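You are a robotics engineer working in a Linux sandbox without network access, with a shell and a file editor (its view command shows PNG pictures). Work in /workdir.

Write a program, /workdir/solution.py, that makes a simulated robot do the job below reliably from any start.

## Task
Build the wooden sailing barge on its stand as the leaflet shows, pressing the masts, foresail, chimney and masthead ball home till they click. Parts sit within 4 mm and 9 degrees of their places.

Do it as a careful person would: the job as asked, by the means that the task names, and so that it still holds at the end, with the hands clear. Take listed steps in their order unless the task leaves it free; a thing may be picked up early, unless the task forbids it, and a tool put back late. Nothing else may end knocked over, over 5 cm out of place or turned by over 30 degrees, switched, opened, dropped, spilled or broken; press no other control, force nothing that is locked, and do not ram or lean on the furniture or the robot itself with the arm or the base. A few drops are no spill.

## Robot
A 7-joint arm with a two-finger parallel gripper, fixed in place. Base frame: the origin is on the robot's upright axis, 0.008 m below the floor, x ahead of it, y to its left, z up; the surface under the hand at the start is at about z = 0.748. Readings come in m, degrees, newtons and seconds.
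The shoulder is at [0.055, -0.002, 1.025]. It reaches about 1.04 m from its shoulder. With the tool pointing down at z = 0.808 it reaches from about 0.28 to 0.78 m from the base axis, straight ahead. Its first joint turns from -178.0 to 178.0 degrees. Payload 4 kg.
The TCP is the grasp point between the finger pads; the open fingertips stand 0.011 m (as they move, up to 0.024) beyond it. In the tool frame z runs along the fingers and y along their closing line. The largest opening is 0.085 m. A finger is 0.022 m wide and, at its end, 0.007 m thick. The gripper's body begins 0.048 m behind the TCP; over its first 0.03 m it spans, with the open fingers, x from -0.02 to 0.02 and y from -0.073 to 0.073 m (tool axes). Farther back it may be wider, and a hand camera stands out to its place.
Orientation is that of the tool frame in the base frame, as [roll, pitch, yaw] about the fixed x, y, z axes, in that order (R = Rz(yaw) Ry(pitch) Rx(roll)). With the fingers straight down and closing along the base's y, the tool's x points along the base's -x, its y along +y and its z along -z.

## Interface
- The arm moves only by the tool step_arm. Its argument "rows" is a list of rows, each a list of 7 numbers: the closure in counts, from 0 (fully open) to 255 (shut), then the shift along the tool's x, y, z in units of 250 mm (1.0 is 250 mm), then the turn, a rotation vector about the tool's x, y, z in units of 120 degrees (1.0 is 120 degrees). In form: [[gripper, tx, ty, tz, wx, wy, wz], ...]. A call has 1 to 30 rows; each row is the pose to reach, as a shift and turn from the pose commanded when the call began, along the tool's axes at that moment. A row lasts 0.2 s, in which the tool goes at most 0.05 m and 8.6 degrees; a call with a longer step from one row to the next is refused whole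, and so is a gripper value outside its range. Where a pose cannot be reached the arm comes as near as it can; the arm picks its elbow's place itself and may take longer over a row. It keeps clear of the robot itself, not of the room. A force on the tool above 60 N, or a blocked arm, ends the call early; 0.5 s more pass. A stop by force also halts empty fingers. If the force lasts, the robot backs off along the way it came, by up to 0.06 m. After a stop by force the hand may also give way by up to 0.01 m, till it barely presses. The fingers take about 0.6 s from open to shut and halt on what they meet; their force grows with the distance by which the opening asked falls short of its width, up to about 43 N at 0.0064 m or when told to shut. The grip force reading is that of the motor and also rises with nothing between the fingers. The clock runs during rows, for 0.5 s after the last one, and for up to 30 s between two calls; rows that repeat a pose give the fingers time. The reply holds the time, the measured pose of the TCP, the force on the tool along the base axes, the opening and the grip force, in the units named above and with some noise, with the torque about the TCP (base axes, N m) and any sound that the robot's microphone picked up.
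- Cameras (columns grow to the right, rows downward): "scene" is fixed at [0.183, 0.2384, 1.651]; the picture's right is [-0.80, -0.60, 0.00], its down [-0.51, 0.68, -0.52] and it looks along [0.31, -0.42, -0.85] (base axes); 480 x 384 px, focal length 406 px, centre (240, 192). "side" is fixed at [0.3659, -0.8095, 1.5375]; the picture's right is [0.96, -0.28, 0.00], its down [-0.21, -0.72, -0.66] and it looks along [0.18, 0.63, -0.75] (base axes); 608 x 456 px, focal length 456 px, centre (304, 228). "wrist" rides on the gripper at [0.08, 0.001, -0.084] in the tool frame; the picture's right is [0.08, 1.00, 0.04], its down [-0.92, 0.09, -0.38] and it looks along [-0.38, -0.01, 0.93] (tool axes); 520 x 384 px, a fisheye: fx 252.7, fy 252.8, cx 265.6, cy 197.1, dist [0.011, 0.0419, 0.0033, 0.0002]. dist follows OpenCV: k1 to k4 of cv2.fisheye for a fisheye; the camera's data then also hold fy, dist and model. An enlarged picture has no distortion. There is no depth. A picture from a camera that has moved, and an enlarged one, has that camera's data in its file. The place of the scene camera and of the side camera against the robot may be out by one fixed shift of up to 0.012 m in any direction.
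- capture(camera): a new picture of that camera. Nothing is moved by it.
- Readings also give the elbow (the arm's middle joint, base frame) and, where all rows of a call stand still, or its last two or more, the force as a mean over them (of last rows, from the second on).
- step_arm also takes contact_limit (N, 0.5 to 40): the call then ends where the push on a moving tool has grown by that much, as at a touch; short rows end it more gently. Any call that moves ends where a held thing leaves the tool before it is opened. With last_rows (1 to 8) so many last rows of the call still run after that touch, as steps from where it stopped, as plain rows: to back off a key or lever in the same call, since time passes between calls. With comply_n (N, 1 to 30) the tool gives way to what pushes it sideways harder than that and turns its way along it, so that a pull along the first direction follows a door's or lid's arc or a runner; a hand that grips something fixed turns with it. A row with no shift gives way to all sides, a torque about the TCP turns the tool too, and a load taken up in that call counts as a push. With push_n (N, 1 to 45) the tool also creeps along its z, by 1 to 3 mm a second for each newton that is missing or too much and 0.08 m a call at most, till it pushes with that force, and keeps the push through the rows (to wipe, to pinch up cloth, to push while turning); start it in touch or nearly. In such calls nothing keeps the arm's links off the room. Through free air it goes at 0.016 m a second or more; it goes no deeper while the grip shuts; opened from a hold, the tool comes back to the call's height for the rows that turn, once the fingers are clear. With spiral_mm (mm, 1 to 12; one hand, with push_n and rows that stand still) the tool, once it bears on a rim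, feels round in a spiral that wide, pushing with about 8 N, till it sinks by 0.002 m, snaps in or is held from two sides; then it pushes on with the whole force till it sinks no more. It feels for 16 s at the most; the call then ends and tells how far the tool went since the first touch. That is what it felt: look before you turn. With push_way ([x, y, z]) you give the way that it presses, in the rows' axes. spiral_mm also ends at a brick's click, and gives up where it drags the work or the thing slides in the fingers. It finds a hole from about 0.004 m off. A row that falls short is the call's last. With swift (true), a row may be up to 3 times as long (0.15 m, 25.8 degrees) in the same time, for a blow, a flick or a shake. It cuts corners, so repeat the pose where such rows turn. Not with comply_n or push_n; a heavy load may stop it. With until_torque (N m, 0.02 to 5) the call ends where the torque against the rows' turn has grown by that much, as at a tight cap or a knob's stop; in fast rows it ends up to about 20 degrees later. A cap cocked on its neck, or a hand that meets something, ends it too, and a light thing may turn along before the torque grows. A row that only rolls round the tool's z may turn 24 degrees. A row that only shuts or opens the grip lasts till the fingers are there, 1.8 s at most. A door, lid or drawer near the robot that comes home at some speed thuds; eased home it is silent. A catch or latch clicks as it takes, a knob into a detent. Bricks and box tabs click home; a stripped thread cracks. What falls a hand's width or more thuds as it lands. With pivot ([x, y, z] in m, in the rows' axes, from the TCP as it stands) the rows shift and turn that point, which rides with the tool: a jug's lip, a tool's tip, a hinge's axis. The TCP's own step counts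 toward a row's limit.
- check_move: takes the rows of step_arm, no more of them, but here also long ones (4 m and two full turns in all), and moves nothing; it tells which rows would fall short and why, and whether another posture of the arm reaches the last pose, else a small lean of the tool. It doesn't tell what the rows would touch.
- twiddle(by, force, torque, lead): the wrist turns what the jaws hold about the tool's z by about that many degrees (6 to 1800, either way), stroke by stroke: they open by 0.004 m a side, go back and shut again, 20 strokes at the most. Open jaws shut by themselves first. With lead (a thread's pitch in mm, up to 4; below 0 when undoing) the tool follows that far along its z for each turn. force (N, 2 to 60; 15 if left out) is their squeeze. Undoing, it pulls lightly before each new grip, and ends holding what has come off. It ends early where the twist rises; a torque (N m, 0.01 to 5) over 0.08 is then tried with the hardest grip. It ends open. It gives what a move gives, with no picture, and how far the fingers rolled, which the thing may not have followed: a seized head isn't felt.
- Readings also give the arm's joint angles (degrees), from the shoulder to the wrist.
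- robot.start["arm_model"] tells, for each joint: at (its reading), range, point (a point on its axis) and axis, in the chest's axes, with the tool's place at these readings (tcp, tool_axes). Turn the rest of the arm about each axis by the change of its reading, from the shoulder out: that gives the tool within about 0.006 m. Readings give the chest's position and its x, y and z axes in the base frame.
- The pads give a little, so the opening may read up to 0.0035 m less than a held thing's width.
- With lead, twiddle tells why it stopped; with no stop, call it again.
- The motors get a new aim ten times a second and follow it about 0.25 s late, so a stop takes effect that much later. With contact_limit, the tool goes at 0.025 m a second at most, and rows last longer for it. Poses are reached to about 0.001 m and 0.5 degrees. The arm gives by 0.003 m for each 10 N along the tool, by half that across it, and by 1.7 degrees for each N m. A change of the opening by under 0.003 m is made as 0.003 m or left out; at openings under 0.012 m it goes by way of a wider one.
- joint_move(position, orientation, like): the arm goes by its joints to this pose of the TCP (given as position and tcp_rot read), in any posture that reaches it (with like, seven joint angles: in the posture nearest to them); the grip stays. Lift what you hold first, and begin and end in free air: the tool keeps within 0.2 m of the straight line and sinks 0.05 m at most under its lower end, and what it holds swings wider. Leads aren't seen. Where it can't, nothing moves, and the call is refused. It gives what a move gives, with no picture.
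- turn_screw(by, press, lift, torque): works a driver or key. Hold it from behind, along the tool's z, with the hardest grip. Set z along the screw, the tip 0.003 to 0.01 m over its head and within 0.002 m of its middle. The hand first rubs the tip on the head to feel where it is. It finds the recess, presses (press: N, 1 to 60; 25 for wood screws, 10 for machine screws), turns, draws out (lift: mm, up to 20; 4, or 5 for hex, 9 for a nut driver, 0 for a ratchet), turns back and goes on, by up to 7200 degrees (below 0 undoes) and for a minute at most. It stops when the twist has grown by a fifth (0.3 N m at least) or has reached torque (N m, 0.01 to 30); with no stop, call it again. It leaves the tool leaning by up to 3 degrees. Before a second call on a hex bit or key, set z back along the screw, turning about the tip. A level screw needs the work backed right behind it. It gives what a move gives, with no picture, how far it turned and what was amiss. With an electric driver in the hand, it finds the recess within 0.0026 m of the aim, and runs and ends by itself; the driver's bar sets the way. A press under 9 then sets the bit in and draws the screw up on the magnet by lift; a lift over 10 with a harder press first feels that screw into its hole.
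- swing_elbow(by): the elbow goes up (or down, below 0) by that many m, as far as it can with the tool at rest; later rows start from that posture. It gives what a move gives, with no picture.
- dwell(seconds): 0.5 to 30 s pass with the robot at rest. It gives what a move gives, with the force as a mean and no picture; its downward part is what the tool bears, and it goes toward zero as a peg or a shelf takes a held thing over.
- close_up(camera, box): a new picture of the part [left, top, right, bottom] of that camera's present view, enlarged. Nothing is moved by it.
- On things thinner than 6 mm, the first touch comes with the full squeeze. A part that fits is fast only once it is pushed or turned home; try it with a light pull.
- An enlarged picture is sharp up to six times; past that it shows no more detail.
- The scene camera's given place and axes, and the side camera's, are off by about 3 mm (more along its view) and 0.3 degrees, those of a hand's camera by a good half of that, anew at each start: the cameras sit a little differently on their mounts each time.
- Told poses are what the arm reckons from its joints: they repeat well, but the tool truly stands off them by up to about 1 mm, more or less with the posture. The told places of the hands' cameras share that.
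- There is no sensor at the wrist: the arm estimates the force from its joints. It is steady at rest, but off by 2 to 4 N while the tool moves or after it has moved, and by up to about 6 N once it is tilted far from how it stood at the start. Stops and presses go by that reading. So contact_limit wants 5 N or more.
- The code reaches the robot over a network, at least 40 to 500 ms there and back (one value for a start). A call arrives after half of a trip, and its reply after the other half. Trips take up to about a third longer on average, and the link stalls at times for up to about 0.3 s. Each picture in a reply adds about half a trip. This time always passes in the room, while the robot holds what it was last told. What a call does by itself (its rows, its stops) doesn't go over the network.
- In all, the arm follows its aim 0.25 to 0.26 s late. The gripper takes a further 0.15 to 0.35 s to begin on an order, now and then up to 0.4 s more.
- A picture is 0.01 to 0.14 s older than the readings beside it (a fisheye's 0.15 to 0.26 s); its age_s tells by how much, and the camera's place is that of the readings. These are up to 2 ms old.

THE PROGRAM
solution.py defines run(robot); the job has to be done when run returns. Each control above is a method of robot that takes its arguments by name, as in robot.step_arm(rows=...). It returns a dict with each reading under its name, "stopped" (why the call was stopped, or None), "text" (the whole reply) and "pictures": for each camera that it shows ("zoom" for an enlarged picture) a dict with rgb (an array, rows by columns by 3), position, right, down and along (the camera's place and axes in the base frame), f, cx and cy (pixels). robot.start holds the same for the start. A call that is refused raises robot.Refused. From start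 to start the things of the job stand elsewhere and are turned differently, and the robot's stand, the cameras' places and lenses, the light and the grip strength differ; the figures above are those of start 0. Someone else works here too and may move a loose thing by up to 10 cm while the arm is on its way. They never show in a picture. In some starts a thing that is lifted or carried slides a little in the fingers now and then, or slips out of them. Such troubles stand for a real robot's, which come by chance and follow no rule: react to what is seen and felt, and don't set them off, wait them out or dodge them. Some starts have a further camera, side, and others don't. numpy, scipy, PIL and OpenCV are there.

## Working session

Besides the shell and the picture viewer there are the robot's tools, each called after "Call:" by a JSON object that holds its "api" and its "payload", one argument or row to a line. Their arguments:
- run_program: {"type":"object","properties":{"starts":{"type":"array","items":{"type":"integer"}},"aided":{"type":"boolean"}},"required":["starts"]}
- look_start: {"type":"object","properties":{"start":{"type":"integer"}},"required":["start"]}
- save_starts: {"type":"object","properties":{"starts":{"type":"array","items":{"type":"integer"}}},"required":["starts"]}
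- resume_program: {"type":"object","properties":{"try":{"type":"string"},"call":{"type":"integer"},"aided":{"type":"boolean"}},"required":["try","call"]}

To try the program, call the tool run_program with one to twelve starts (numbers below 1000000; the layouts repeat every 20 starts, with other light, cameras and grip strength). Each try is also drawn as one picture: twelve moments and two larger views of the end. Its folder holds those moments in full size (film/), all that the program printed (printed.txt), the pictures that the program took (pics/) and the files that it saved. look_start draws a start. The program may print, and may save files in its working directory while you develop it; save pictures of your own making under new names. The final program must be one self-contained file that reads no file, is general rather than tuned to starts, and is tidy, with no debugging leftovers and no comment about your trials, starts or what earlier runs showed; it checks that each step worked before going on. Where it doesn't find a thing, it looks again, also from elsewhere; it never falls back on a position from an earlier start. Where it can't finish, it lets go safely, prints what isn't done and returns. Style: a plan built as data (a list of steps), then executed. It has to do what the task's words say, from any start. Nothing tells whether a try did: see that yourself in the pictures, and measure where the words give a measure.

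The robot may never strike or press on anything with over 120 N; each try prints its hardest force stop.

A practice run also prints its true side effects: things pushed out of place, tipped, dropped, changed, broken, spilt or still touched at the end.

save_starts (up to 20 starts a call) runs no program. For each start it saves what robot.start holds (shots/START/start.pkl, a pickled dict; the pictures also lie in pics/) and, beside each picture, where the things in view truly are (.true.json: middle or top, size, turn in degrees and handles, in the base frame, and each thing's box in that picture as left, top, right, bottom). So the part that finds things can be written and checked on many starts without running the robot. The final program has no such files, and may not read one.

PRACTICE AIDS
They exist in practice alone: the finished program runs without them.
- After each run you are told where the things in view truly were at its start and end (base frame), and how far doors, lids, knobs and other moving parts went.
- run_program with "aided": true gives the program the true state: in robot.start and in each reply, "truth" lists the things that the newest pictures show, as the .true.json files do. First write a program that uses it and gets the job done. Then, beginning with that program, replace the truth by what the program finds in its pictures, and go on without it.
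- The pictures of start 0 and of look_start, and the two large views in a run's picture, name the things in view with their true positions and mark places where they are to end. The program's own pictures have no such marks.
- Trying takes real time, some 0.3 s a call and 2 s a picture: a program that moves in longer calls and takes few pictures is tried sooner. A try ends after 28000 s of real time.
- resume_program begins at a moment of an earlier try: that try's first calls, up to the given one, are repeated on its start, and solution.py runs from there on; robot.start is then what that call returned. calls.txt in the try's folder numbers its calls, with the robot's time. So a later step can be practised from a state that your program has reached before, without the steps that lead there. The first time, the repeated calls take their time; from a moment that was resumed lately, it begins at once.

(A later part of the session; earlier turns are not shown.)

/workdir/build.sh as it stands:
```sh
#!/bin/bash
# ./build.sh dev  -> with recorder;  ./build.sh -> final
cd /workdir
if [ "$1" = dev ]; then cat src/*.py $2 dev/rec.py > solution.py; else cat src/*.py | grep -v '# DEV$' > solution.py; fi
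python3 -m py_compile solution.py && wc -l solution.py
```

View /workdir/pics/a.png

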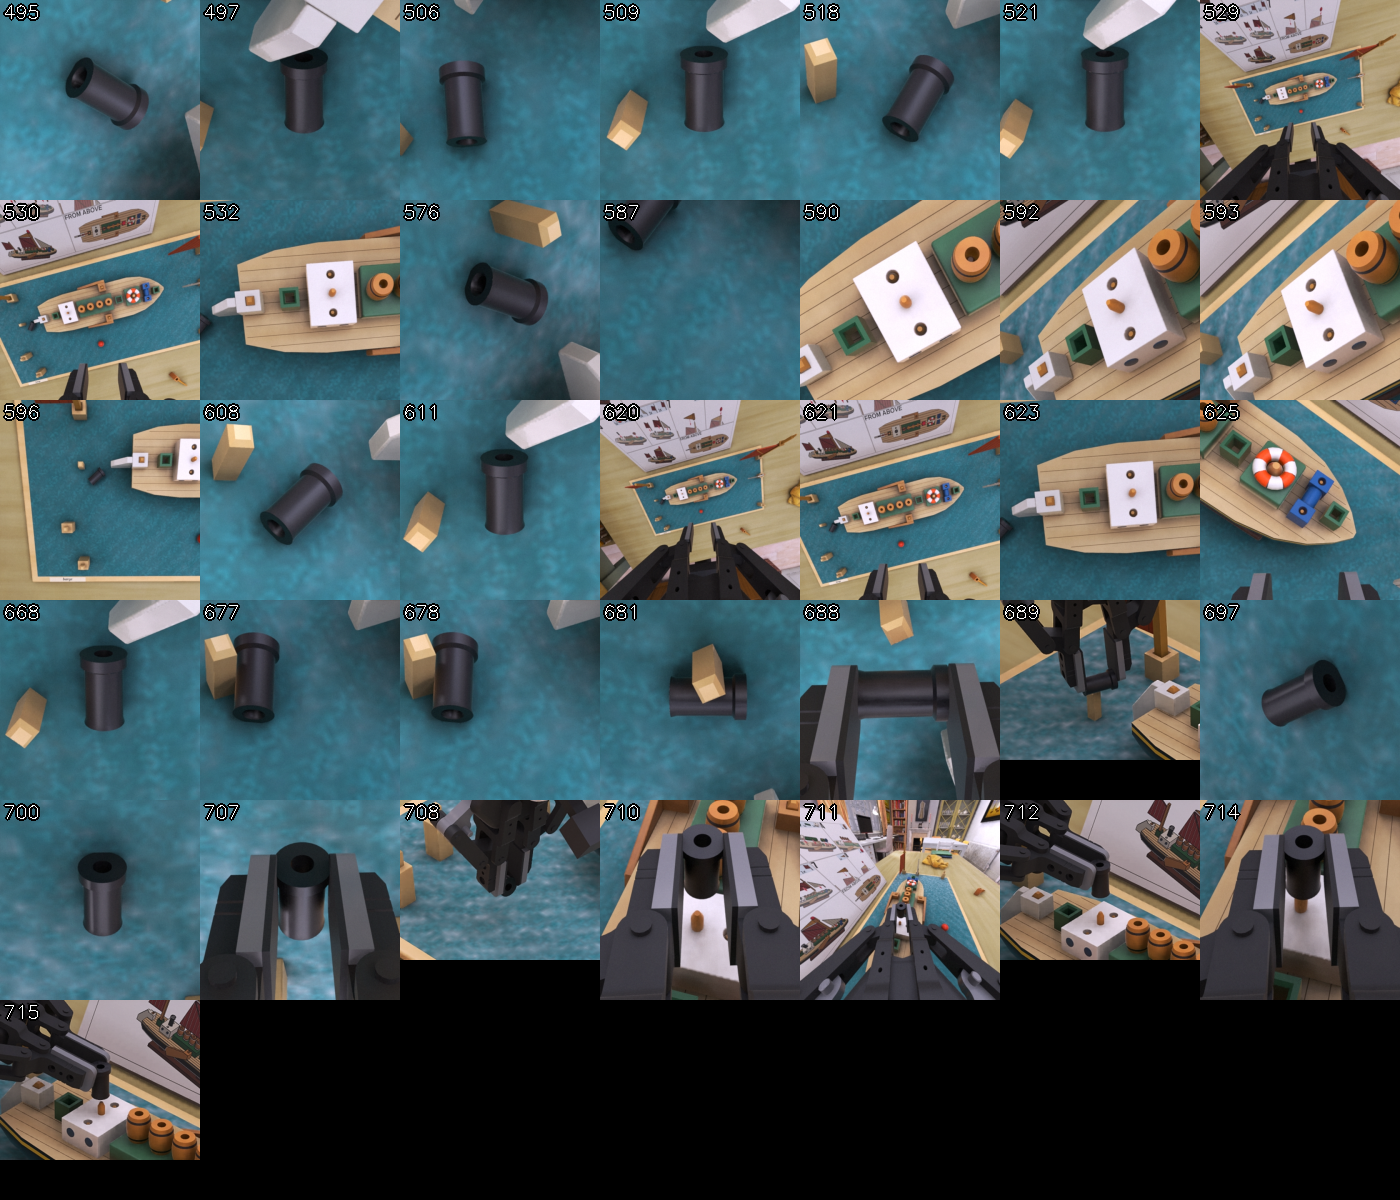

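```bash
cd /workdir && wc -l src/*.py && cat src/h_hand.py
```

```text
   237 src/a_geometry.py
   150 src/b_kit.py
   201 src/c_vision.py
   188 src/d_arm.py
   186 src/e_bench.py
   238 src/f_spot.py
   283 src/g_grasp.py
   171 src/h_hand.py
   105 src/i_survey.py
   673 src/j_build.py
  2432 total
# ---------------------------------------------------------------- getting about and looking

class Hand(Arm):
    """The arm with its camera, moving clear of what is on the bench."""

    def __init__(self, robot):
        super().__init__(robot)
        self.camera = inverse(self.tool) @ camera_pose(robot.start["pictures"]["wrist"])
        self.mount, self.scene_mount = np.eye(4), None
        self.bench, self.tried = None, []
        self.held, self.hold, self.taken, self.width = None, None, None, 0.0

    def follow(self, poses, **options):
        """Also keeps track of the held part, and notices when it is gone without having clicked home."""
        arrived, part = super().follow(poses, **options), self.held
        if part:
            part.pose = self.tool @ self.hold
            if self.opening < min(3.0, 0.35 * self.width) and not self.clicked:
                self.held = None
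                self.bench.forget(part)
                raise Trouble("it slipped out of the fingers")
        return arrived

    def burdened(self):
        """Whether more hangs on the fingers than any single part weighs."""
        return self.force[2] < -8

    def pinch(self):
        """The point between the fingers' ends."""
        return apply(self.tool, (0, 0, fingertip(self.width) - 6))

    def room(self, tool, points):
        room = self.bench.room(tool, self.boxes(self.opening), points)
        return min(room, self.bench.room(tool @ self.hold, self.held.shape.boxes, points)) if self.held else room

    def leg(self, a, b, stride=42.0):
        """Poses from one polar pose to another, close enough together for a row each."""
        step = b - a
        way = np.linalg.norm([np.radians(step[0]) * max(a[1], b[1]), step[1], step[2]])
        swing = abs(step[0]) + np.linalg.norm(step[3:]) * 1.1
        return self.from_polar(np.linspace(a, b, int(max(way, swing * 5.2) / stride) + 2))

    def route(self, goal):
        """A low path to the goal that stays in reach and clear of everything, or None."""
        points = self.bench.obstacles(self.held)
        ends = self.polar(self.aim), self.polar(goal)
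        needs = [self.room(T, points) - 0.7 for T in (self.aim, goal)]
        ways = sorted(itertools.product((0, 25, 55, 90, 140, 200, 270), (0, 25, 70, 180), (1, 0.5, 0)),
                      key=lambda way: way[0] + 0.7 * way[1] + 150 * (1 - way[2]))

        def passable(a, b, need):
            poses = self.leg(a, b, 14.0)
            stuck = np.isinf(self.strain(poses, SLACK + 2, self.cocked))
            return (not stuck[stuck.argmin() if a is ends[0] else 0:].any()
                    and all(self.room(T, points) > need for T in poses[1:]))

        for margin, (rise, draw_in, lean) in itertools.product((10.0, 4.0), ways):
            top = max(ends[0][2], ends[1][2]) + rise
            a, b = (np.r_[end[0], end[1] + np.clip(480 - end[1], -draw_in, draw_in), top, end[3:5] * lean, end[5]] for end in ends)
            if (passable(ends[0], a, min(margin, needs[0])) and passable(b, ends[1], min(margin, needs[1]))
                    and passable(a, b, margin if rise else min(margin, max(5.0, min(needs))))):
                return np.concatenate([self.leg(p, q)[1:] for p, q in ((ends[0], a), (a, b), (b, ends[1]))])
        return None

    def cock_wrist(self, goal, cocked):
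        """A hand that lies level, pointing outwards, needs the wrist cocked back; that is changed high over the boat."""
        if cocked and not self.cocked:
            self.travel(self.rest())
            self.jump(shifted(goal, (self.bench.table + 450 - goal[2, 3]) * Z), True)
        elif self.cocked and not cocked:
            self.move(shifted(self.aim, (self.bench.table + 450 - self.aim[2, 3]) * Z))
            self.jump(self.rest())

    def travel(self, goal):
        drooping, cocked = (self.strain(goal, SLACK, way) for way in (False, True))
        for _ in range(3):
            if self.flipped():
                self.unwind()
            if apart(goal, self.aim)[1] > 15:
                self.cock_wrist(goal, bool(cocked + COCKING_COST < drooping))
            self.raise_elbow()
            path = self.route(goal)
            if path is None:
                break
            if self.follow(path):
                return
            struck = self.stopped or np.linalg.norm(self.force) > 10
            self.unwind()
            if struck:
                break
        raise Trouble("there is no clear way for the arm")

    def rest(self):
        """An easy pose high over the table, on the arm's present bearing."""
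        bearing, *_, spin = self.polar(self.aim)
        return self.from_polar([bearing, 400, self.bench.table + 300, 0, 0, np.clip(spin, -90, 90)])[0]

    def unwind(self):
        """Rises into free air and brings the elbow back up; a wrist that has flipped is turned back while nearly straight."""
        high = self.rest()
        self.cock_wrist(high, False)
        self.move(shifted(self.aim, np.clip(high[2, 3] - 20 - self.aim[2, 3], 0, 80) * Z))
        self.move(pose(high[:3, 3], self.aim[:3, :3]))
        if self.flipped():
            bearing, *_, spin = self.polar(self.aim)
            straight, unspun = self.from_polar([(bearing, 620, self.bench.table + 440, 0, -55, way) for way in (spin, 0)])
            self.move(straight)
            self.jump(unspun)
        self.jump(high)

    def close_up(self, camera, place, point, half):
        """An enlarged picture of a camera at a place, showing half mm to each side of a point."""
        lens, local = self.robot.start["pictures"][camera], apply(inverse(place), point)
        flat = (local[:2] + half * np.array([(-1, 0), (1, 0), (0, -1), (0, 1)])) / local[2]
        if camera == "wrist":
            flat = cv2.fisheye.distortPoints(flat[None], np.eye(3), np.array(lens["dist"], float))[0]
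        pixels, size = flat * lens["f"] + (lens["cx"], lens["cy"]), np.array(np.shape(lens["rgb"])[1::-1])
        box = np.r_[pixels.min(0).clip(0, size - 30), pixels.max(0).clip(30, size)]
        return self.robot.close_up(camera=camera, box=box.tolist())["pictures"]["zoom"]

    def watch(self, point, half):
        """An enlarged picture of the fixed camera, whose place is set right by the hull where that shows."""
        picture = self.close_up("scene", self.scene_mount @ camera_pose(self.robot.start["pictures"]["scene"]), point, half)
        view, hull = View(picture, np.eye(4), self.scene_mount), self.bench.hull
        joints = np.array([self.shoulder, self.elbow, apply(self.tool, -WRIST_TO_TCP * Z)])[:, None]
        joints = joints + box_corners(np.full((1, 3, 2), (-45, 45)))
        view.paint(view.covered, [*np.hstack([joints[:2], joints[1:]]), *apply(self.tool, box_corners(self.boxes(self.opening)))], 2)
        T = fit_pose(hull.shape, hull.pose, [view], trust(0.5, 0.01), (2.0, 1.0), most=1500,
                     blockers=self.bench.blockers(hull, self.bench.board))
        LOG('watch', T[:3, 3] - hull.pose[:3, 3])  # DEV
        view.remount(hull.pose @ inverse(T) @ self.scene_mount)
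        return view

    def zoom(self, point, half, patience=3):
        """An enlarged picture of the hand's camera, taken with the arm at rest."""
        picture = self.close_up("wrist", self.tool @ self.camera, point, half)
        before, self.tool = self.tool, camera_pose(picture) @ inverse(self.camera)
        if apart(before, self.tool)[0] > 0.6 and patience:
            return self.zoom(point, half, patience - 1)
        view = View(picture, self.tool, self.mount)
        view.paint(view.covered, apply(self.tool, box_corners(finger_boxes(self.opening))), 1 + view.f / 200)
        return view

    def glance(self, point, half):
        """An enlarged picture of what lies beyond the fingers and the held part."""
        view = self.zoom(point, half)
        if self.held:
            view.paint(view.covered, [apply(self.held.pose, solid) for solid in self.held.shape.solids], 1 + view.f / 100)
        return view

    def look(self, point, half, distance, sight=-Z, spin=None):
        """Brings the camera to look at a point, as nearly along the wished line of sight as the arm allows."""
        self.cock_wrist(self.aim, False)
        bearing = self.polar(pose(point, DOWNWARD))[0]
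        spin = self.polar(self.aim)[5] if spin is None else spin
        turns = np.array(list(itertools.product([bearing], [0], [0], (-25, 0, 25), range(-60, 21, 10), spin + np.arange(-120, 121, 30))))
        options = []
        for slant, farther in itertools.product((-5, 10, 20), (0, 70, 160)):
            tools = self.from_polar(turns)
            ray = turn(Y, -slant) @ Z
            tools[:, :3, 3] = point - tools[:, :3, :3] @ (self.camera[:3, 3] + (distance + farther) * ray)
            costs = self.strain(tools) + angle(tools[:, :3, :3] @ ray, sight) / 15 + abs(turns[:, 5] - spin) / 90
            options += zip(costs + farther / 50 + (slant < 0), tools)
        points = self.bench.obstacles(self.held)
        for cost, tool in sorted(options, key=lambda option: option[0])[:600]:
            if np.isfinite(cost) and self.room(tool, points) > 12 and self.route(tool) is not None:
                self.travel(tool)
                return self.glance(point, half)
        raise Trouble("the camera cannot get there")
```

```bash
cd /workdir && ./build.sh dev && grep -c LOG solution.py
```

```text
2492 solution.py
33
```

Call:
{"api": "run_program", "payload": {
  "starts": [245]
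}}

```text
start 245: the program ran to its end; ended at 1153 s after 632 calls; force stops 0; side effects: none; picture: runs/060_start245/film.png
truly, at the start (base frame, m): rudder middle [0.57, 0.086, 0.77], turned 114.0 degrees; leeboard middle [0.494, 0.097, 0.753], turned 43.0 degrees; leeboard middle [0.656, -0.365, 0.757], turned 29.0 degrees; deck cabin middle [0.533, 0.251, 0.76], turned 0.0 degrees; long hatch cover middle [0.393, -0.182, 0.754], turned 83.0 degrees; toy barrel middle [0.63, -0.005, 0.76], turned 50.0 degrees; toy barrel middle [0.494, -0.065, 0.751], turned 98.0 degrees; toy barrel middle [0.456, -0.122, 0.751], turned 122.0 degrees; toy barrel middle [0.531, -0.36, 0.751], turned -9.0 degrees; short hatch cover middle [0.541, -0.182, 0.762], turned 15.0 degrees; lifebuoy middle [0.6, -0.211, 0.754], turned -155.0 degrees; windlass middle [0.584, -0.462, 0.75], turned -113.0 degrees; topsail middle [0.696, 0.134, 0.762], turned 40.0 degrees; stove chimney middle [0.475, 0.196, 0.747], turned 0.0 degrees; small mast middle [0.764, 0.183, 0.799], turned -84.0 degrees; main mast middle [0.82, -0.325, 0.832], turned -84.0 degrees
truly, at the end (base frame, m): rudder middle [0.701, 0.077, 0.791], turned -84.0 degrees; leeboard middle [0.676, -0.077, 0.791], turned -84.0 degrees; leeboard middle [0.758, -0.068, 0.791], turned -84.0 degrees; deck cabin middle [0.71, -0.004, 0.813], turned -84.0 degrees; long hatch cover middle [0.717, -0.074, 0.811], turned -84.0 degrees; toy barrel middle [0.718, -0.085, 0.824], turned -35.0 degrees; toy barrel middle [0.72, -0.107, 0.824], turned 34.0 degrees; toy barrel middle [0.713, -0.041, 0.824], turned -178.0 degrees; toy barrel middle [0.716, -0.063, 0.824], turned 81.0 degrees; short hatch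 cover middle [0.728, -0.17, 0.811], turned 96.0 degrees; lifebuoy middle [0.728, -0.17, 0.818], turned 125.0 degrees; windlass middle [0.732, -0.205, 0.807], turned -84.0 degrees; topsail middle [0.421, -0.328, 0.754], turned 45.0 degrees; stove chimney middle [0.716, -0.019, 0.824], turned 2.0 degrees; small mast middle [0.765, 0.183, 0.799], turned -84.0 degrees; main mast middle [0.821, -0.325, 0.832], turned -84.0 degrees
TROUBLE chimney it slipped out of the fingers
TROUBLE chimney there is no clear way for the arm
Stopped: it is not to be found. Not done: chimney, foresail, main mast, small mast, topsail, masthead ball.
calls 632 real 1540 cpu 154
```

```bash
cd /workdir && cp /tmp/solution_final_059.py solution.py; grep -n -i 'chimney' runs/060_start245/log.txt | cut -c1-170 | head -50; wc -l runs/060_start245/log.txt; cat dev/lg.sh
```

```text
69:search topsail 0.94 [-228.    3.  -36.] 4 ; deck cabi 0.93 [-365. -150.  -38.] 10 ; port leeb 0.91 [274. -95. -41.] 21 ; barrel 0.90 [ -49. -226.  -47.] 0 ; barrel 0.8
585:STEP chimney
588:recognise chimney 1 score 0.86 moved [-0.17 -0.26 -0.03] axis 0.7 up [ 1.   -0.    0.06] other 0.44 vs truth 
592:recognise chimney 2 score 0.64 moved [ 0.17  0.77 -1.01] axis 1.5 up [0.99 0.1  0.04] other 0.00 vs truth 
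593:take chimney cost 8.02 width 25.42 opening 37.42 polar [ 26. 453. 771.  -2.   1. -28.] put [  7. 506. 781.  -4.   0.  -7.] axis [0. 0. 1.] tip [-2.  7. 13.]
603:hold chimney [0.8, 0.0] [107, 0] 0.80 slid [0.69 0.29 0.53] turned [-0.02 -0.55  0.3 ] vs truth 
611:recognise chimney 1 score 0.84 moved [-0.06 -0.91  1.47] axis 0.6 up [ 1.   -0.    0.06] other 0.43 vs truth 
615:recognise chimney 2 score 0.64 moved [-0.17  0.5   0.04] axis 0.6 up [ 1.   -0.    0.06] other 0.00 vs truth 
616:take chimney cost 3.02 width 15.95 opening 27.95 polar [  6. 512. 780.  11.  -1. -95.] put [  1. 640. 843. -70. -26. -70.] axis [0. 1. 0.] tip [-3.  0. 17.]
626:hold chimney [0.83, 0.2] [95, 28] 0.79 slid [-1.93 -0.    1.71] turned [ 0.24 -2.73  0.76] vs truth 
637:hold chimney [0.74, 0.54] [100, 54] 0.83 slid [ 0.44 -0.07 -0.59] turned [0.24 1.05 0.83] vs truth 
644:hold chimney [0.76, 0.85] [94, 54] 0.84 slid [ 0.01  0.01 -0.06] turned [-0.   -0.25 -0.12] vs truth 
647:insert chimney off [0.02 0.52 1.1 ]
651:TROUBLE chimney it slipped out of the fingers
657:TROUBLE chimney there is no clear way for the arm
662:search home chimney [0.1  0.1  0.09]
704:search chimney 0.55 [ 51. 180. -51.] 86 ; missing ['chimney']
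709:search boat -110.00 chimney 0.35 [-72.67   5.56  26.27] [ 0.94 -0.34 -0.05]
716:search boat 0.00 chimney 0.40 [44.03 -0.25 20.28] [ 0.99 -0.1   0.05]
721:search boat 110.00 chimney 0.36 [52.24  0.77 26.11] [ 0.98  0.08 -0.16]
764:search masthead  0.92 [ -31. -117.  -40.] 0 ; topsail 0.88 [ 210. -330.  -44.] 5 ; chimney 0.54 [ 51. 176. -51.] 86 ; missing ['chimney']
769:search home chimney [0.16 0.16 0.17]
805:search missing ['chimney']
810:search boat -90.00 chimney 0.38 [-68.32   4.71  26.56] [ 0.94 -0.34 -0.06]
817:search boat 20.00 chimney 0.26 [43.55  1.78 15.71] [ 0.96 -0.23  0.18]
822:search boat 130.00 chimney 0.19 [136.19  -1.31  18.  ] [ 1.    0.02 -0.04]
827:search home chimney [0.06 0.05 0.06]
867:search missing ['chimney']
872:search boat -130.00 chimney 0.37 [-71.87   5.47  25.28] [1.   0.03 0.01]
879:search boat -20.00 chimney 0.33 [-68.14   4.95  27.6 ] [ 0.98 -0.2  -0.07]
885:search boat 90.00 chimney 0.27 [53.32 -0.25 20.78] [ 0.99 -0.09  0.12]
886 runs/060_start245/log.txt
#!/bin/bash
# lg.sh run 'from-regex' nlines [nth]
awk -v p="$2" -v n="${4:-1}" '$0~p{c++} c>=n' /workdir/runs/$1/log.txt | head -${3:-40} | sed -e 's/np.float64(\([0-9.]*\))/\1/g' -e 's/; the commanded pose.*//' -e 's/the force on the tool changed by as much as was asked/touch/' -e "s/{'contact_limit': \([0-9]*\)}/cl\1/" -e 's/mean force: /mF/' -e 's/step_arm/sa/' -e 's/hardest press of base.*//' -e 's/stops so far: [0-9]*//' -e 's/, the hardest at [0-9]* N//' -e 's/ mF\[[^]]*\]//' -e 's/  */ /g' -e 's/\[ /[/g' -e 's/, /,/g'| cut -c1-260
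```

```bash
cd /workdir && sed -n 1,360p src/j_build.py
```

```text
# ---------------------------------------------------------------- finding loose parts

TILES = [(x * way, y) for y, way in ((50, 1), (-130, -1), (-310, 1)) for x in (345, 115, -115, -345)]


def search(hand, places, slope, least):
    """Looks down on one place after another, till every part is accounted for."""
    bench, axes = hand.bench, hand.bench.board.pose[:3, :3]
    names, known = bench.missing(), bench.things()
    readings, views, found = [], [], []
    for place in places:
        square_on = hand.polar(pose(place, axes @ turn(Z, 90) @ DOWNWARD))[5]
        try:
            wide = hand.look(place, 150, 370, axes @ (slope, 0, -1), square_on)
        except Trouble:
            continue
        for blob in find_blobs(bench, wide, known + [part for part in found if part.score > SURE]):
            view = hand.zoom(blob.middle, max(60.0, blob.radius + 25))
            chart = EdgeChart(view, 2.0 * view.zoom_at(blob.middle))
            for close in find_blobs(bench, view, known):
                if np.linalg.norm(close.middle - blob.middle) < max(blob.radius, close.radius):
                    readings += explain(bench, chart, close, sorted(set(names)), known, [view] + views)
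        views.append(wide)
        found = choose_readings(readings, names)
        if sum(part.score > SURE for part in found) == len(names):
            break
    bench.parts += [part for part in found if part.score > least]
    LOG('search', *['%s %.2f %s %d %s;' % (p.name[:9], p.score, bench.local(p.middle()).round(), angle(p.pose[:3, 2], Z), TRUTH(p)) for p in found], 'missing', bench.missing())  # DEV


def survey(hand, least=LIKELY):
    """Looks afresh for all the parts that lie on the table, of which one may have been taken for another."""
    bench = hand.bench
    bench.parts = [part for part in bench.parts if part.seated_by or upheld(bench, part)]
    search(hand, bench.at(at_height(TILES, WATER)), 0.0, least)


def search_boat(hand, name, x, least):
    """Looks from two sides at a stretch of the boat, for a part that has dropped onto it."""
    bench = hand.bench
    shape, hull, blockers = bench.shapes[name], bench.hull.pose, bench.blockers()
    place = apply(hull, (x, 0, shape.radius / 2))
    views = [hand.look(place, 70 + shape.radius, 300, hull[:3, :3] @ sight, 0) for sight in ((-0.25, 0, -1), (0.25, 0.5, -1))]
    for view, twin in itertools.product(views, bench.boat()):
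        if twin.name == name:
            view.paint(view.covered, [twin.cloud()])
    charts = [EdgeChart(view, 2.0 * view.zoom_at(place)) for view in views]
    rests = rest_turns(name) + [np.eye(3)] * all(rest[2, 2] < 0.99 for rest in rest_turns(name))
    turns = [turn(Z, yaw) @ rest for rest in rests for yaw in np.arange(0, yaw_span(name, rest), 10)]
    trials, shifts = [], level_shifts(30, 2.5)
    for R, along, across, level in itertools.product(turns, (-30, 30), (-30, 30), (-12, 0, 12, 24)):
        lying = pose((x + along, across, level - ((shape.corners - shape.middle) @ R[2]).min()), R) @ pose(-shape.middle)
        trials.append(best_shift(charts, shape, hull @ lying, shifts, 60))
    trials = [(score * min(1.0, 0.3 + colour_support(shape, T, views)), T) for score, T in foremost(trials, 200)]
    readings = []
    for _, T in foremost(trials, 16):
        T = fit_pose(shape, leaned(charts, shape, T), views, trust(8, 15), (4.0, 3.0, 2.0, 1.2, 0.8), blockers=blockers)
        readings.append(Thing(name, shape, T, agreement(shape, T, views, blockers) - buried(shape, T, blockers)))
    best = max(readings, key=lambda part: part.score)  # DEV
    LOG('search boat', x, name, best.score, apply(inverse(hull), best.middle()), best.pose[2, :3]); SHOW('boat', views, best)  # DEV
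    bench.parts += choose_readings([part for part in readings if part.score > least], [name])


def search_home(hand, name, home, yaws, slope):
    """Looks from two sides whether a part is on its seat after all, or a mast back in its holder."""
    bench = hand.bench
    shape, blockers = bench.shapes[name], bench.blockers()
    sights = [bench.hull.pose[:3, :3] @ (slope, across, -1) for across in (0.2, 0.8)]
    views = [hand.look(apply(home, shape.middle), 30 + shape.radius, 170 + shape.radius, sight) for sight in sights]
    fits = [fit_pose(shape, home @ pose(rotation=turn(Z, yaw)), views, trust(3, 3), (4.0, 3.0, 1.5, 0.8), pivot=np.zeros(3),
                     blockers=blockers) for yaw in yaws]
    readings = [Thing(name, shape, T, agreement(shape, T, views, blockers)) for T in fits]
    bench.parts += choose_readings([part for part in readings if part.score > 0.58], [name])
    LOG('search home', name, np.array([part.score for part in readings]))  # DEV


def locate(hand, step):
    """A loose part for a step; if none is known, the table and the boat are searched again, also from other sides."""
    bench, name = hand.bench, step.part
    for offset, slope, least in (((0, 0), 0, SURE), ((60, -60), 0.4, 0.56), ((-60, 40), -0.4, 0.48)):
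        if not bench.loose(name):
            search_home(hand, name, bench.seat(step), (-5, 0, 5), slope)
        if not bench.loose(name) and name in HOLDERS:
            search_home(hand, name, bench.holders[name], (0, 90, 180, 270), slope)
        if not bench.loose(name):
            places = [bench.last_loss, *bench.at(at_height(np.add(TILES, offset), WATER))]
            search(hand, sorted(places, key=lambda place: np.linalg.norm(place - bench.last_loss)), slope, least)
        for x in sorted((-110, 0, 110), key=lambda x: abs(x - bench.local(bench.last_loss)[0])):
            if not bench.loose(name):
                search_boat(hand, name, x + offset[0] / 3, least)
        if not bench.loose(name) and least == SURE:
            survey(hand, 0.56)
    if not bench.loose(name):
        raise Lost("it is not to be found")
    return max(bench.loose(name), key=lambda part: (upheld(bench, part), part.score))


def upheld(bench, part):
    """Whether a part is on the boat or in a holder, rather than lying on the board or the table."""
    return bench.height(part.cloud()).min() > 6 or (part.name in HOLDERS and part.pose[2, 2] > 0.97)


def fit_upheld(bench, part, chart, views):
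    """Readings of a part that is in a holder or on the boat; a mast most likely stands on its holder's bottom."""
    shape, blockers = part.shape, bench.blockers(part)
    starts = [(part.pose, 0.7, 0.0), (best_shift([chart], shape, part.pose, np.arange(-14, 15)[:, None] * Z, 200)[1], 3.0, 0.04)]
    if part.name in HOLDERS and part.pose[2, 3] < bench.water + 20:
        starts = [(shifted(part.pose, (bench.water - part.pose[2, 3]) * Z), 0.15, 0.0), (starts[1][0], 3.0, 0.12)]
    for start, play, doubt in starts:
        for T in (start, best_shift([chart], shape, start, level_shifts(24, 1.5), 200)[1]):
            T = fit_pose(shape, T, views, trust((3, 3, play), 3), (5.0, 3.0, 1.5, 0.8), pivot=np.zeros(3), blockers=blockers)
            yield Thing(part.name, shape, T, agreement(shape, T, views, blockers) - doubt)


def recognise(bench, part, views):
    """Fits a loose part afresh to close pictures; it may turn out to lie otherwise than was thought."""
    chart = EdgeChart(views[0], 2.0 * views[0].zoom_at(part.middle()))
    readings = list(fit_upheld(bench, part, chart, views)) if upheld(bench, part) else []
    if all(reading.score < LIKELY for reading in readings):
        readings.append(fit_lying(bench, part.name, part.pose, views, bench.blockers(part)))
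        for blob in find_blobs(bench, views[0], bench.things(part)):
            if np.linalg.norm(blob.middle - part.middle()) < blob.radius + 25:
                readings += explain(bench, chart, blob, [part.name], bench.things(part), views, 0)
    best = max(readings, key=lambda reading: reading.score)
    LOG('recognise', part.name, len(views), 'score', best.score, 'moved', best.middle() - part.middle(), 'axis %.1f' % angle(best.pose[:3, 2], part.pose[:3, 2]), 'up', best.pose[2, :3], 'other', max([0.] + [r.score for r in readings if angle(r.pose[:3, 2], best.pose[:3, 2]) > 20]), 'vs truth', TRUTH(best))  # DEV
    SHOW('recognise', views, best)  # DEV
    if best.score < LIKELY:
        bench.forget(part)
        raise Trouble("it is no longer where it was")
    part.pose, part.score = best.pose, best.score
    holder = bench.holders.get(part.name)
    if holder is not None and apart(part.pose, holder)[0] < 30 and part.pose[2, 2] > 0.99:
        holder[:2, 3] = part.pose[:2, 3]


# ---------------------------------------------------------------- taking and putting down

def approach(hand, part, seat, later):
    """Looks at a part from two sides and ends with the hand just short of it; returns the move to make."""
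    half = min(part.shape.radius + 18, 85)
    hand.set_fingers(FULL_OPENING)
    bore, outward = part.pose[:3, 2] * (X + Y), unit((part.middle() - hand.shoulder) * (X + Y))
    slope = 0.5 * outward if np.linalg.norm(bore) < 0.8 else 0.7 * bore * np.sign(bore @ outward)
    aside = hand.look(part.middle(), half, 150 + half, slope - Z)
    recognise(hand.bench, part, [aside])
    move, _ = plan_move(hand, part, seat, later=later)
    for _ in range(3):
        hand.travel(move.start @ move.grasp @ pose((0, 0, -STANDOFF)))
        recognise(hand.bench, part, [hand.zoom(part.middle(), half), aside])
        move, _ = plan_move(hand, part, seat, move.start @ move.grasp, later)
        shift, swing = apart(move.start @ move.grasp @ pose((0, 0, -STANDOFF)), hand.aim)
        if shift < 15 and swing < 20:
            return move
    hand.travel(move.start @ move.grasp @ pose((0, 0, -STANDOFF)))
    return move


def point_at(hand, move):
    """Shuts the fingers where there is room for that, and brings them gently to a move's start."""
    tool = move.start @ move.grasp
    LOG('point', move.cost, hand.polar(tool).round(), apply(move.grasp, (0, 0, fingertip(0))).round(), 'shift', (inverse(hand.bench.board.pose) @ (move.goal - move.start))[:3, 3].round())  # DEV
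    jaws, obstacles = np.array([[(-20, 20), (-50, 50), (-50, fingertip(0))]]), hand.bench.obstacles()
    clear = hand.aim
    while gap(clear, jaws, obstacles) < 8:
        clear = clear @ pose((0, 0, -5))
    hand.travel(clear)
    hand.set_fingers(0)
    hand.travel(tool @ pose((0, 0, -25)))
    hand.touch_down(shifted(tool, -1.0 * Z), 3.0)


def nudge(hand, part):
    """Pushes a lying part some way towards open ground, or draws it with the fingertips on its top."""
    move = plan_nudge(hand, part)
    hand.tried.append(move.start @ move.grasp)
    point_at(hand, move)
    if apply(hand.tool, box_corners(finger_boxes(0)))[..., 2].min() > part.cloud()[:, 2].min() + 4.5:
        hand.press([6], hand.tool[2, 3] - 8)
    origin = hand.tool
    hand.move(shifted(hand.aim, (move.goal - move.start)[:3, 3]), 4, contact_limit=8)
    part.pose = shifted(part.pose, 0.85 * (hand.tool - origin)[:3, 3] * (X + Y))
    hand.move(hand.aim @ pose((0, 0, -STANDOFF)), 8)


def close_on(hand, move):
    """Goes the last bit of the way to a move's grasp and shuts the fingers."""
    tool = move.start @ move.grasp
    hand.set_fingers(move.opening)
    hand.move(tool @ pose((0, 0, -30)))
    if not hand.touch_down(tool, 2.0):
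        hand.move(tool @ pose((0, 0, -STANDOFF)))
        raise Trouble("the fingers met something on their way")
    hand.set_fingers(0)
    if abs(hand.opening + 0.4 - move.width) > min(3.0, 0.6 * move.width):
        let_go(hand, move.opening)
        raise Trouble("the fingers did not close on it squarely")


def lifts_boat(hand):
    """Whether the hull under a part that has just been lifted shows better raised along with it than in its place."""
    hull, part = hand.bench.hull, hand.held
    if gap(hull.pose, hull.shape.boxes, part.cloud(), 50) > 45 or part.middle()[2] < hull.pose[2, 3]:
        return False
    views, blockers = [hand.zoom(part.middle(), 90)], hand.bench.blockers(hull, hand.bench.board)
    fits = [fit_pose(hull.shape, shifted(hull.pose, rise * Z), views, trust((1, 1, 0.1 + rise / 5), 0.1 + rise / 4), (2, 1.2, 0.6),
                     pivot=apply(inverse(hull.pose), part.middle()), most=2000, blockers=blockers) for rise in (0, 6, 9, 12)]
    staying, *raised = (edge_support(hull.shape, T, views, blockers) for T in fits)
    LOG('lifts boat?', staying, *raised)  # DEV
    return max(raised) > max(staying + 0.2, 0.55)


def pick_up(hand, part, move):
    LOG('take', part.name, 'cost', move.cost, 'width', move.width, 'opening', move.opening, 'polar', hand.polar(move.start @ move.grasp).round(), 'put', hand.polar(move.goal @ move.grasp).round(), 'axis', move.grasp[:3, 1].round(1), 'tip', apply(move.grasp, (0, 0, fingertip(move.width))).round())  # DEV
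    hand.tried.append(move.start @ move.grasp)
    close_on(hand, move)
    hand.tried.clear()
    hold = inverse(hand.tool) @ move.start
    pinch = apply(hold @ move.grasp, (0, 0, fingertip(move.width) - 6))
    hold = turned_about(hold, pinch, turn_onto(hold[:3, :3] @ move.grasp[:3, 1], Y))
    hand.held, hand.width = part, move.width
    hand.hold = hand.taken = shifted(hold, -pinch[1] * Y)
    low = hand.aim
    hand.move(shifted(low, 2 * HOVER * Z), 6)
    if hand.burdened() or lifts_boat(hand):
        hand.move(low, 6)
        let_go(hand, move.opening)
        hand.bench.forget(part)
        raise Trouble("what the fingers took is not loose")
    hand.move(shifted(low, max(LIFT, KIT[part.name].lead + HOVER) * Z), 12)
    check_hold(hand, hand.zoom(part.middle(), min(part.shape.radius + 12, 70)))


def foreseeing(hand, step):
    """The hand at the bench as it will be when a step's turn has come."""
    later = copy.copy(hand)
    later.bench = hand.bench.foreseen(step)
    return later


def move_neighbour(hand, part, within):
    """Takes a loose part that lies that near another one to a free spot; tells whether one could be grasped."""
    bench, outline = hand.bench, cKDTree(part.cloud()[:, :2])
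    neighbours = {other: step for step in bench.due() for other in bench.loose(step.part)
                  if other is not part and not upheld(bench, other) and outline.query(other.cloud()[:, :2])[0].min() < within}
    for other, step in neighbours.items():
        later = foreseeing(hand, step)
        try:
            move = approach(hand, other, bench.seat(step), later)
        except Cramped:
            continue
        LOG('MOVE NEIGHBOUR', other.name, within); print('NEIGHBOUR', other.name, within)  # DEV
        pick_up(hand, other, move)
        put_down(hand, plan_move(hand, other, bench.seat(step), later=later)[0])
        return True
    return False


def take(hand, part, seat, later=None):
    """Picks a part up, once nothing lies against it; if no grasp has room, some is made for the next go."""
    move_neighbour(hand, part, 1.5)
    try:
        move = approach(hand, part, seat, later)
    except Cramped:
        homes = [seat, hand.bench.holders.get(part.name, seat)]
        at_home = part.pose[2, 2] > 0.9 and any(np.linalg.norm((part.pose - home)[:2, 3]) < 5 for home in homes)
        if not (move_neighbour(hand, part, 25) or at_home):
            nudge(hand, part)
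        raise
    pick_up(hand, part, move)


def check_hold(hand, view):
    """Measures how the part sits in the fingers, where it may have slid."""
    part, axes, pinch = hand.held, hand.tool[:3, :3], hand.pinch()
    shape, before = part.shape, hand.tool @ hand.taken
    views = [view] if hand.scene_mount is None else [view, hand.watch(part.middle(), shape.radius + 45)]
    pivot, blockers = apply(inverse(before), pinch), hand.bench.blockers(part)
    sway = 40 / max(shape.radius, 20)
    firm = trust((0.7, 0.4, 0.7), (0.5, sway, 0.5), axes) + trust((99, 99, 0.1), 99, turn_onto(Z, pinch - view.eye))
    fits = [fit_pose(shape, before, views, firm, reaches, pivot=pivot, blockers=blockers) for reaches in ((1, 0.6), (2.5, 1.2, 0.6))]
    score, T = max(((edge_support(shape, T, views, blockers), T) for T in fits), key=lambda fit: fit[0])
    first = [round(edge_support(shape, T, [v], blockers), 2) for v in views], [len(getattr(match_edges(shape, T, v, 0.6, 300, blockers), 'miss', ())) for v in views]  # DEV
    if score < 0.8:
        charts = [EdgeChart(view, 1.2 * view.zoom_at(pinch)) for view in views]
        slides = np.array(list(itertools.product(np.arange(-8, 9), [0], np.arange(-4, 13)))) @ axes.T
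        slides = np.concatenate([slides + drop * shape.radius * (axes[2, 1] * axes[:, 1] - Z) for drop in (0, 0.15, 0.3)])
        trials = [best_shift(charts, shape, turned_about(before, pinch, turn(axes[:, 1], swing)), slides)
                  for swing in np.arange(-42, 43, 3 * sway)]
        score += 0.04
        for _, rough in foremost(trials, 5) + [(score, T)]:
            fit = fit_pose(shape, rough, views, trust((5, 0.5, 5), (0.7, 15, 0.7), axes), (2.0, 1.5, 1.0, 0.6),
                           anchor=before, pivot=pivot, blockers=blockers)
            support = edge_support(shape, fit, views, blockers) - apart(fit, before)[1] / 400
            if support > score:
                score, T, hand.taken = support, fit, inverse(hand.tool) @ fit
    LOG('hold', part.name, *first, score, 'slid', (apply(T, pivot) - pinch) @ axes, 'turned', turn_vector(T[:3, :3] @ before[:3, :3].T) @ axes, 'vs truth', TRUTH(Thing(part.name, shape, T)))  # DEV
    SHOW('hold', views, Thing(part.name, shape, T, score))  # DEV
    if edge_support(shape, T, [view], blockers) < 0.35:
        raise Trouble("it does not sit in the fingers as it should")
    part.pose, hand.hold = T, inverse(hand.tool) @ T
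    if (pinch - apply(T, pivot))[2] > 15:
        raise Trouble("it has slid too far in the fingers")


def let_go(hand, opening):
    hand.held = None
    hand.set_fingers(opening)
    hand.move(hand.aim @ pose((0, 0, -STANDOFF)), 15)


def insert(hand, goal, feel, rise=0.0):
    """Slides the held part down to a seat, feeling round for the way in if asked; lifts it again if it is not in."""
    part, tool = hand.held, goal @ inverse(hand.hold)
    lead = KIT[part.name].lead - rise
    enough = goal[2, 3] + min(0.55 * lead, 6.0)
    hand.clicked = False
    hand.move(shifted(tool, -1.5 * Z), 3.0, contact_limit=6)
    if not hand.clicked and (part.pose - goal)[2, 3] > 4:
        hand.touch_down(shifted(tool, -1.5 * Z), 4.0)
        if feel and not hand.clicked and part.pose[2, 3] > enough:
            hand.press([9], tool[2, 3], spiral_mm=3)
            hand.touch_down(shifted(hand.aim, ((tool - hand.aim)[2, 3] - 1.5) * Z), 4.0)
        if part.name in HOLDERS and part.pose[2, 3] < enough:
            check_hold(hand, hand.zoom(part.middle(), 70))
    LOG('insert', hand.held.name, 'off', (hand.tool - tool)[:3, 3])  # DEV
    if hand.clicked or part.pose[2, 3] < enough:
        return True
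    hand.move(shifted(hand.aim, max(lead + 2 * HOVER - (part.pose - goal)[2, 3], HOVER) * Z), 8)
    return False


def put_down(hand, move, by_touch=False):
    tool = move.goal @ inverse(hand.hold)
    hand.travel(shifted(tool, (LIFT + HOVER) * Z))
    if hand.held.name in HOLDERS and move.goal[2, 2] > 0.99 and not by_touch:
        check_hold(hand, hand.zoom(hand.held.middle(), 70))
        hand.travel(shifted(move.goal, (LIFT + HOVER) * Z) @ inverse(hand.hold))
        if not insert(hand, move.goal, True, shortfall(hand.bench, hand.held.name, move.goal)):
            raise Trouble("it does not go into its holder")
    else:
        hand.touch_down(shifted(tool, -2 * Z), 3.5)
    roomy = hand.bench.room(hand.tool, finger_boxes(move.release + 24), hand.bench.obstacles()) > 1.5
    let_go(hand, move.release + 24 * (roomy and hand.held.name not in HOLDERS))


def free_hand(hand):
    """Puts down whatever is still held: in its holder, on a face that it can rest on, as it hangs, or else right below."""
    part = hand.held
    if not part:
        return
    for stops, by_touch in ((stopovers(hand, part), False), (lying_poses(hand, part, [part.pose[:3, :3]]), True)):
        move = hand.held and cheapest([Reach(hand, part, np.concatenate([alike(part.name, T) for T in stops]))])
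        if move and not hand.burdened():
            with contextlib.suppress(Trouble):
                put_down(hand, move, by_touch)
    if hand.held:
        hand.touch_down(shifted(hand.aim, -hand.bench.height(part.cloud()).min() * Z), 3.5)
        let_go(hand, hand.width + 12)
```

```bash
cd /workdir && dev/lg.sh 060_start245 'take chimney' 50 2
```

```text
take chimney cost 3.02 width 15.95 opening 27.95 polar [6. 512. 780. 11. -1. -95.] put [1. 640. 843. -70. -26. -70.] axis [0. 1. 0.] tip [-3. 0. 17.]
 #396 sa 3 t 733.30 [568.9 40.7 823.4] F [0.3,-0.7,-1.8] op 28.1 j [14,43,26,92,-36,56,-60]
 #397 sa 3 t 734.60 [568.8 44.9 809. ] F [-1.5,0.4,-1.4] op 28.1 j [14,45,26,92,-37,54,-60]
 #398 sa 12 cl6 t 737.70 [568.8 50.9 779.5] F [1.0,0.7,-0.7] op 28.1 j [13,47,24,93,-39,50,-59]
 #399 sa 3 t 739.40 [569.3 51.1 781. ] F [1.1,1.0,1.8] op 15.2 j [13,47,24,93,-39,50,-59]
 #400 sa 5 t 741.10 [569. 51.5 791.7] F [1.2,0.8,-2.4] op 15.2 j [14,46,25,93,-38,52,-60]
 #401 sa 4 t 742.60 [569.5 51.1 813.1] F [-0.7,0.1,-2.1] op 15.2 j [14,44,26,92,-37,54,-61]
 #402 close_up wrist
 #403 close_up scene
watch [0. 0. 0.]
hold chimney [0.83,0.2] [95,28] 0.79 slid [-1.93 -0. 1.71] turned [0.24 -2.73 0.76] vs truth 
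 #404 sa 19 t 748.20 [699.6 18.4 872.8] F [-1.7,-3.5,1.2] op 15.2 j [57,86,68,69,9,57,-104]
 #405 close_up wrist
host deck cabin [0.27 0.84 0.17] [0.36 2.5 0. ] boat [-1.14 0.39 -0. ]
 #406 close_up wrist
amiss? port leeboard 1 0.57/0.96/0.4 0.57/0.96/0.7
amiss? barrel 1 0.48/0.84/0.5 0.52/0.84/0.9
amiss? barrel 1 0.44/0.84/0.1 0.44/0.84/0.2
amiss? starboard leeboard 1 0.68/0.96/0.5 0.69/0.95/0.8
 #407 close_up scene
watch [0.01 -0.46 -0.43]
hold chimney [0.74,0.54] [100,54] 0.83 slid [0.44 -0.07 -0.59] turned [0.24 1.05 0.83] vs truth 
line_up [0.32 -2.04 12.86] 1.50
 #408 sa 3 cl8 t 751.20 [699.3 20.2 861. ] F [-1.2,-3.7,0.1] op 15.2 j [56,86,67,68,9,58,-104]
 #409 close_up wrist
host deck cabin [0.81 0.38 0.12] [-0.08 0.25 0. ] boat [-1.41 0.34 -0. ]
 #410 close_up scene
watch [0.07 -0.64 -0.54]
hold chimney [0.76,0.85] [94,54] 0.84 slid [0.01 0.01 -0.06] turned [-0. -0.25 -0.12] vs truth 
line_up [-0.38 0.4 0.5 ] 0.51
 #411 sa 9 cl6 t 754.70 [699.7 20.9 844.8] F [-2.5,-2.4,3.5] op 15.2 j [56,88,67,67,8,58,-105]
insert chimney off [0.02 0.52 1.1 ]
 #412 sa 5 {'push_n': 11} t 756.40 [700.1 20.9 844.5] F [-3.4,-2.4,10.4] op 15.2 j [56,89,67,66,8,58,-105]
 #413 sa 15 {'push_n': 15} t 760.10 [700.6 20.7 844.1] F [-3.6,-1.6,14.9] op 15.2 j [56,89,67,66,8,58,-105]
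 #414 sa 15 {'push_n': 20} t 763.90 [699.8 24. 835. ] F [-5.3,1.1,19.7] op 0.0 j [56,90,67,66,8,59,-106]
TROUBLE chimney it slipped out of the fingers
 #415 swing_elbow 0 {'by': 0.3} t 767.10 [700.3 23.6 835.5] F [-4.7,1.5,19.8] op 0.0 j [34,75,9,64,69,82,-137] out of reach,approached as far as the arm can: row 1
 #416 sa 12 t 768.50 [697.1 23.6 886.9] F [-3.0,-2.2,-0.6] op 0.0 j [32,63,6,71,66,77,-132] stopped in row 4: the held thing left the tool
 #417 sa 6 t 770.40 [697. 23.5 966.9] F [-2.0,-3.5,-0.2] op 0.0 j [32,56,7,70,65,80,-125]
 #418 sa 12 t 773.60 [459.5 14.5 1043. ] F [-2.5,-2.0,0.2] op 0.0 j [46,29,3,111,60,86,-143]
 #419 joint_move 0 t 778.20 [459.4 14.7 1043.1] F [-2.5,-0.2,-2.3] op 0.0 j [2,13,0,92,0,75,-70]
TROUBLE chimney there is no clear way for the arm
 #420 sa 13 t 781.50 [673. 51.2 899.4] F [-0.1,-1.6,0.6] op 0.0 j [25,42,11,82,31,48,-107]
 #421 close_up wrist
 #422 sa 11 t 784.80 [668.8 44.8 923.5] F [-4.4,-0.3,-2.0] op 0.0 j [5,30,0,99,8,22,-117]
 #423 close_up wrist
search home chimney [0.1 0.1 0.09]
 #424 sa 23 t 790.60 [644. -0.2 1025.2] F [-3.6,-1.6,-1.5] op 0.0 j [-16,35,-30,68,19,72,-6]
 #425 close_up wrist
 #426 sa 6 t 792.90 [689.5 24.9 1024.7] F [-4.0,-2.9,1.2] op 0.0 j [-10,42,-28,55,20,78,-7]
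```

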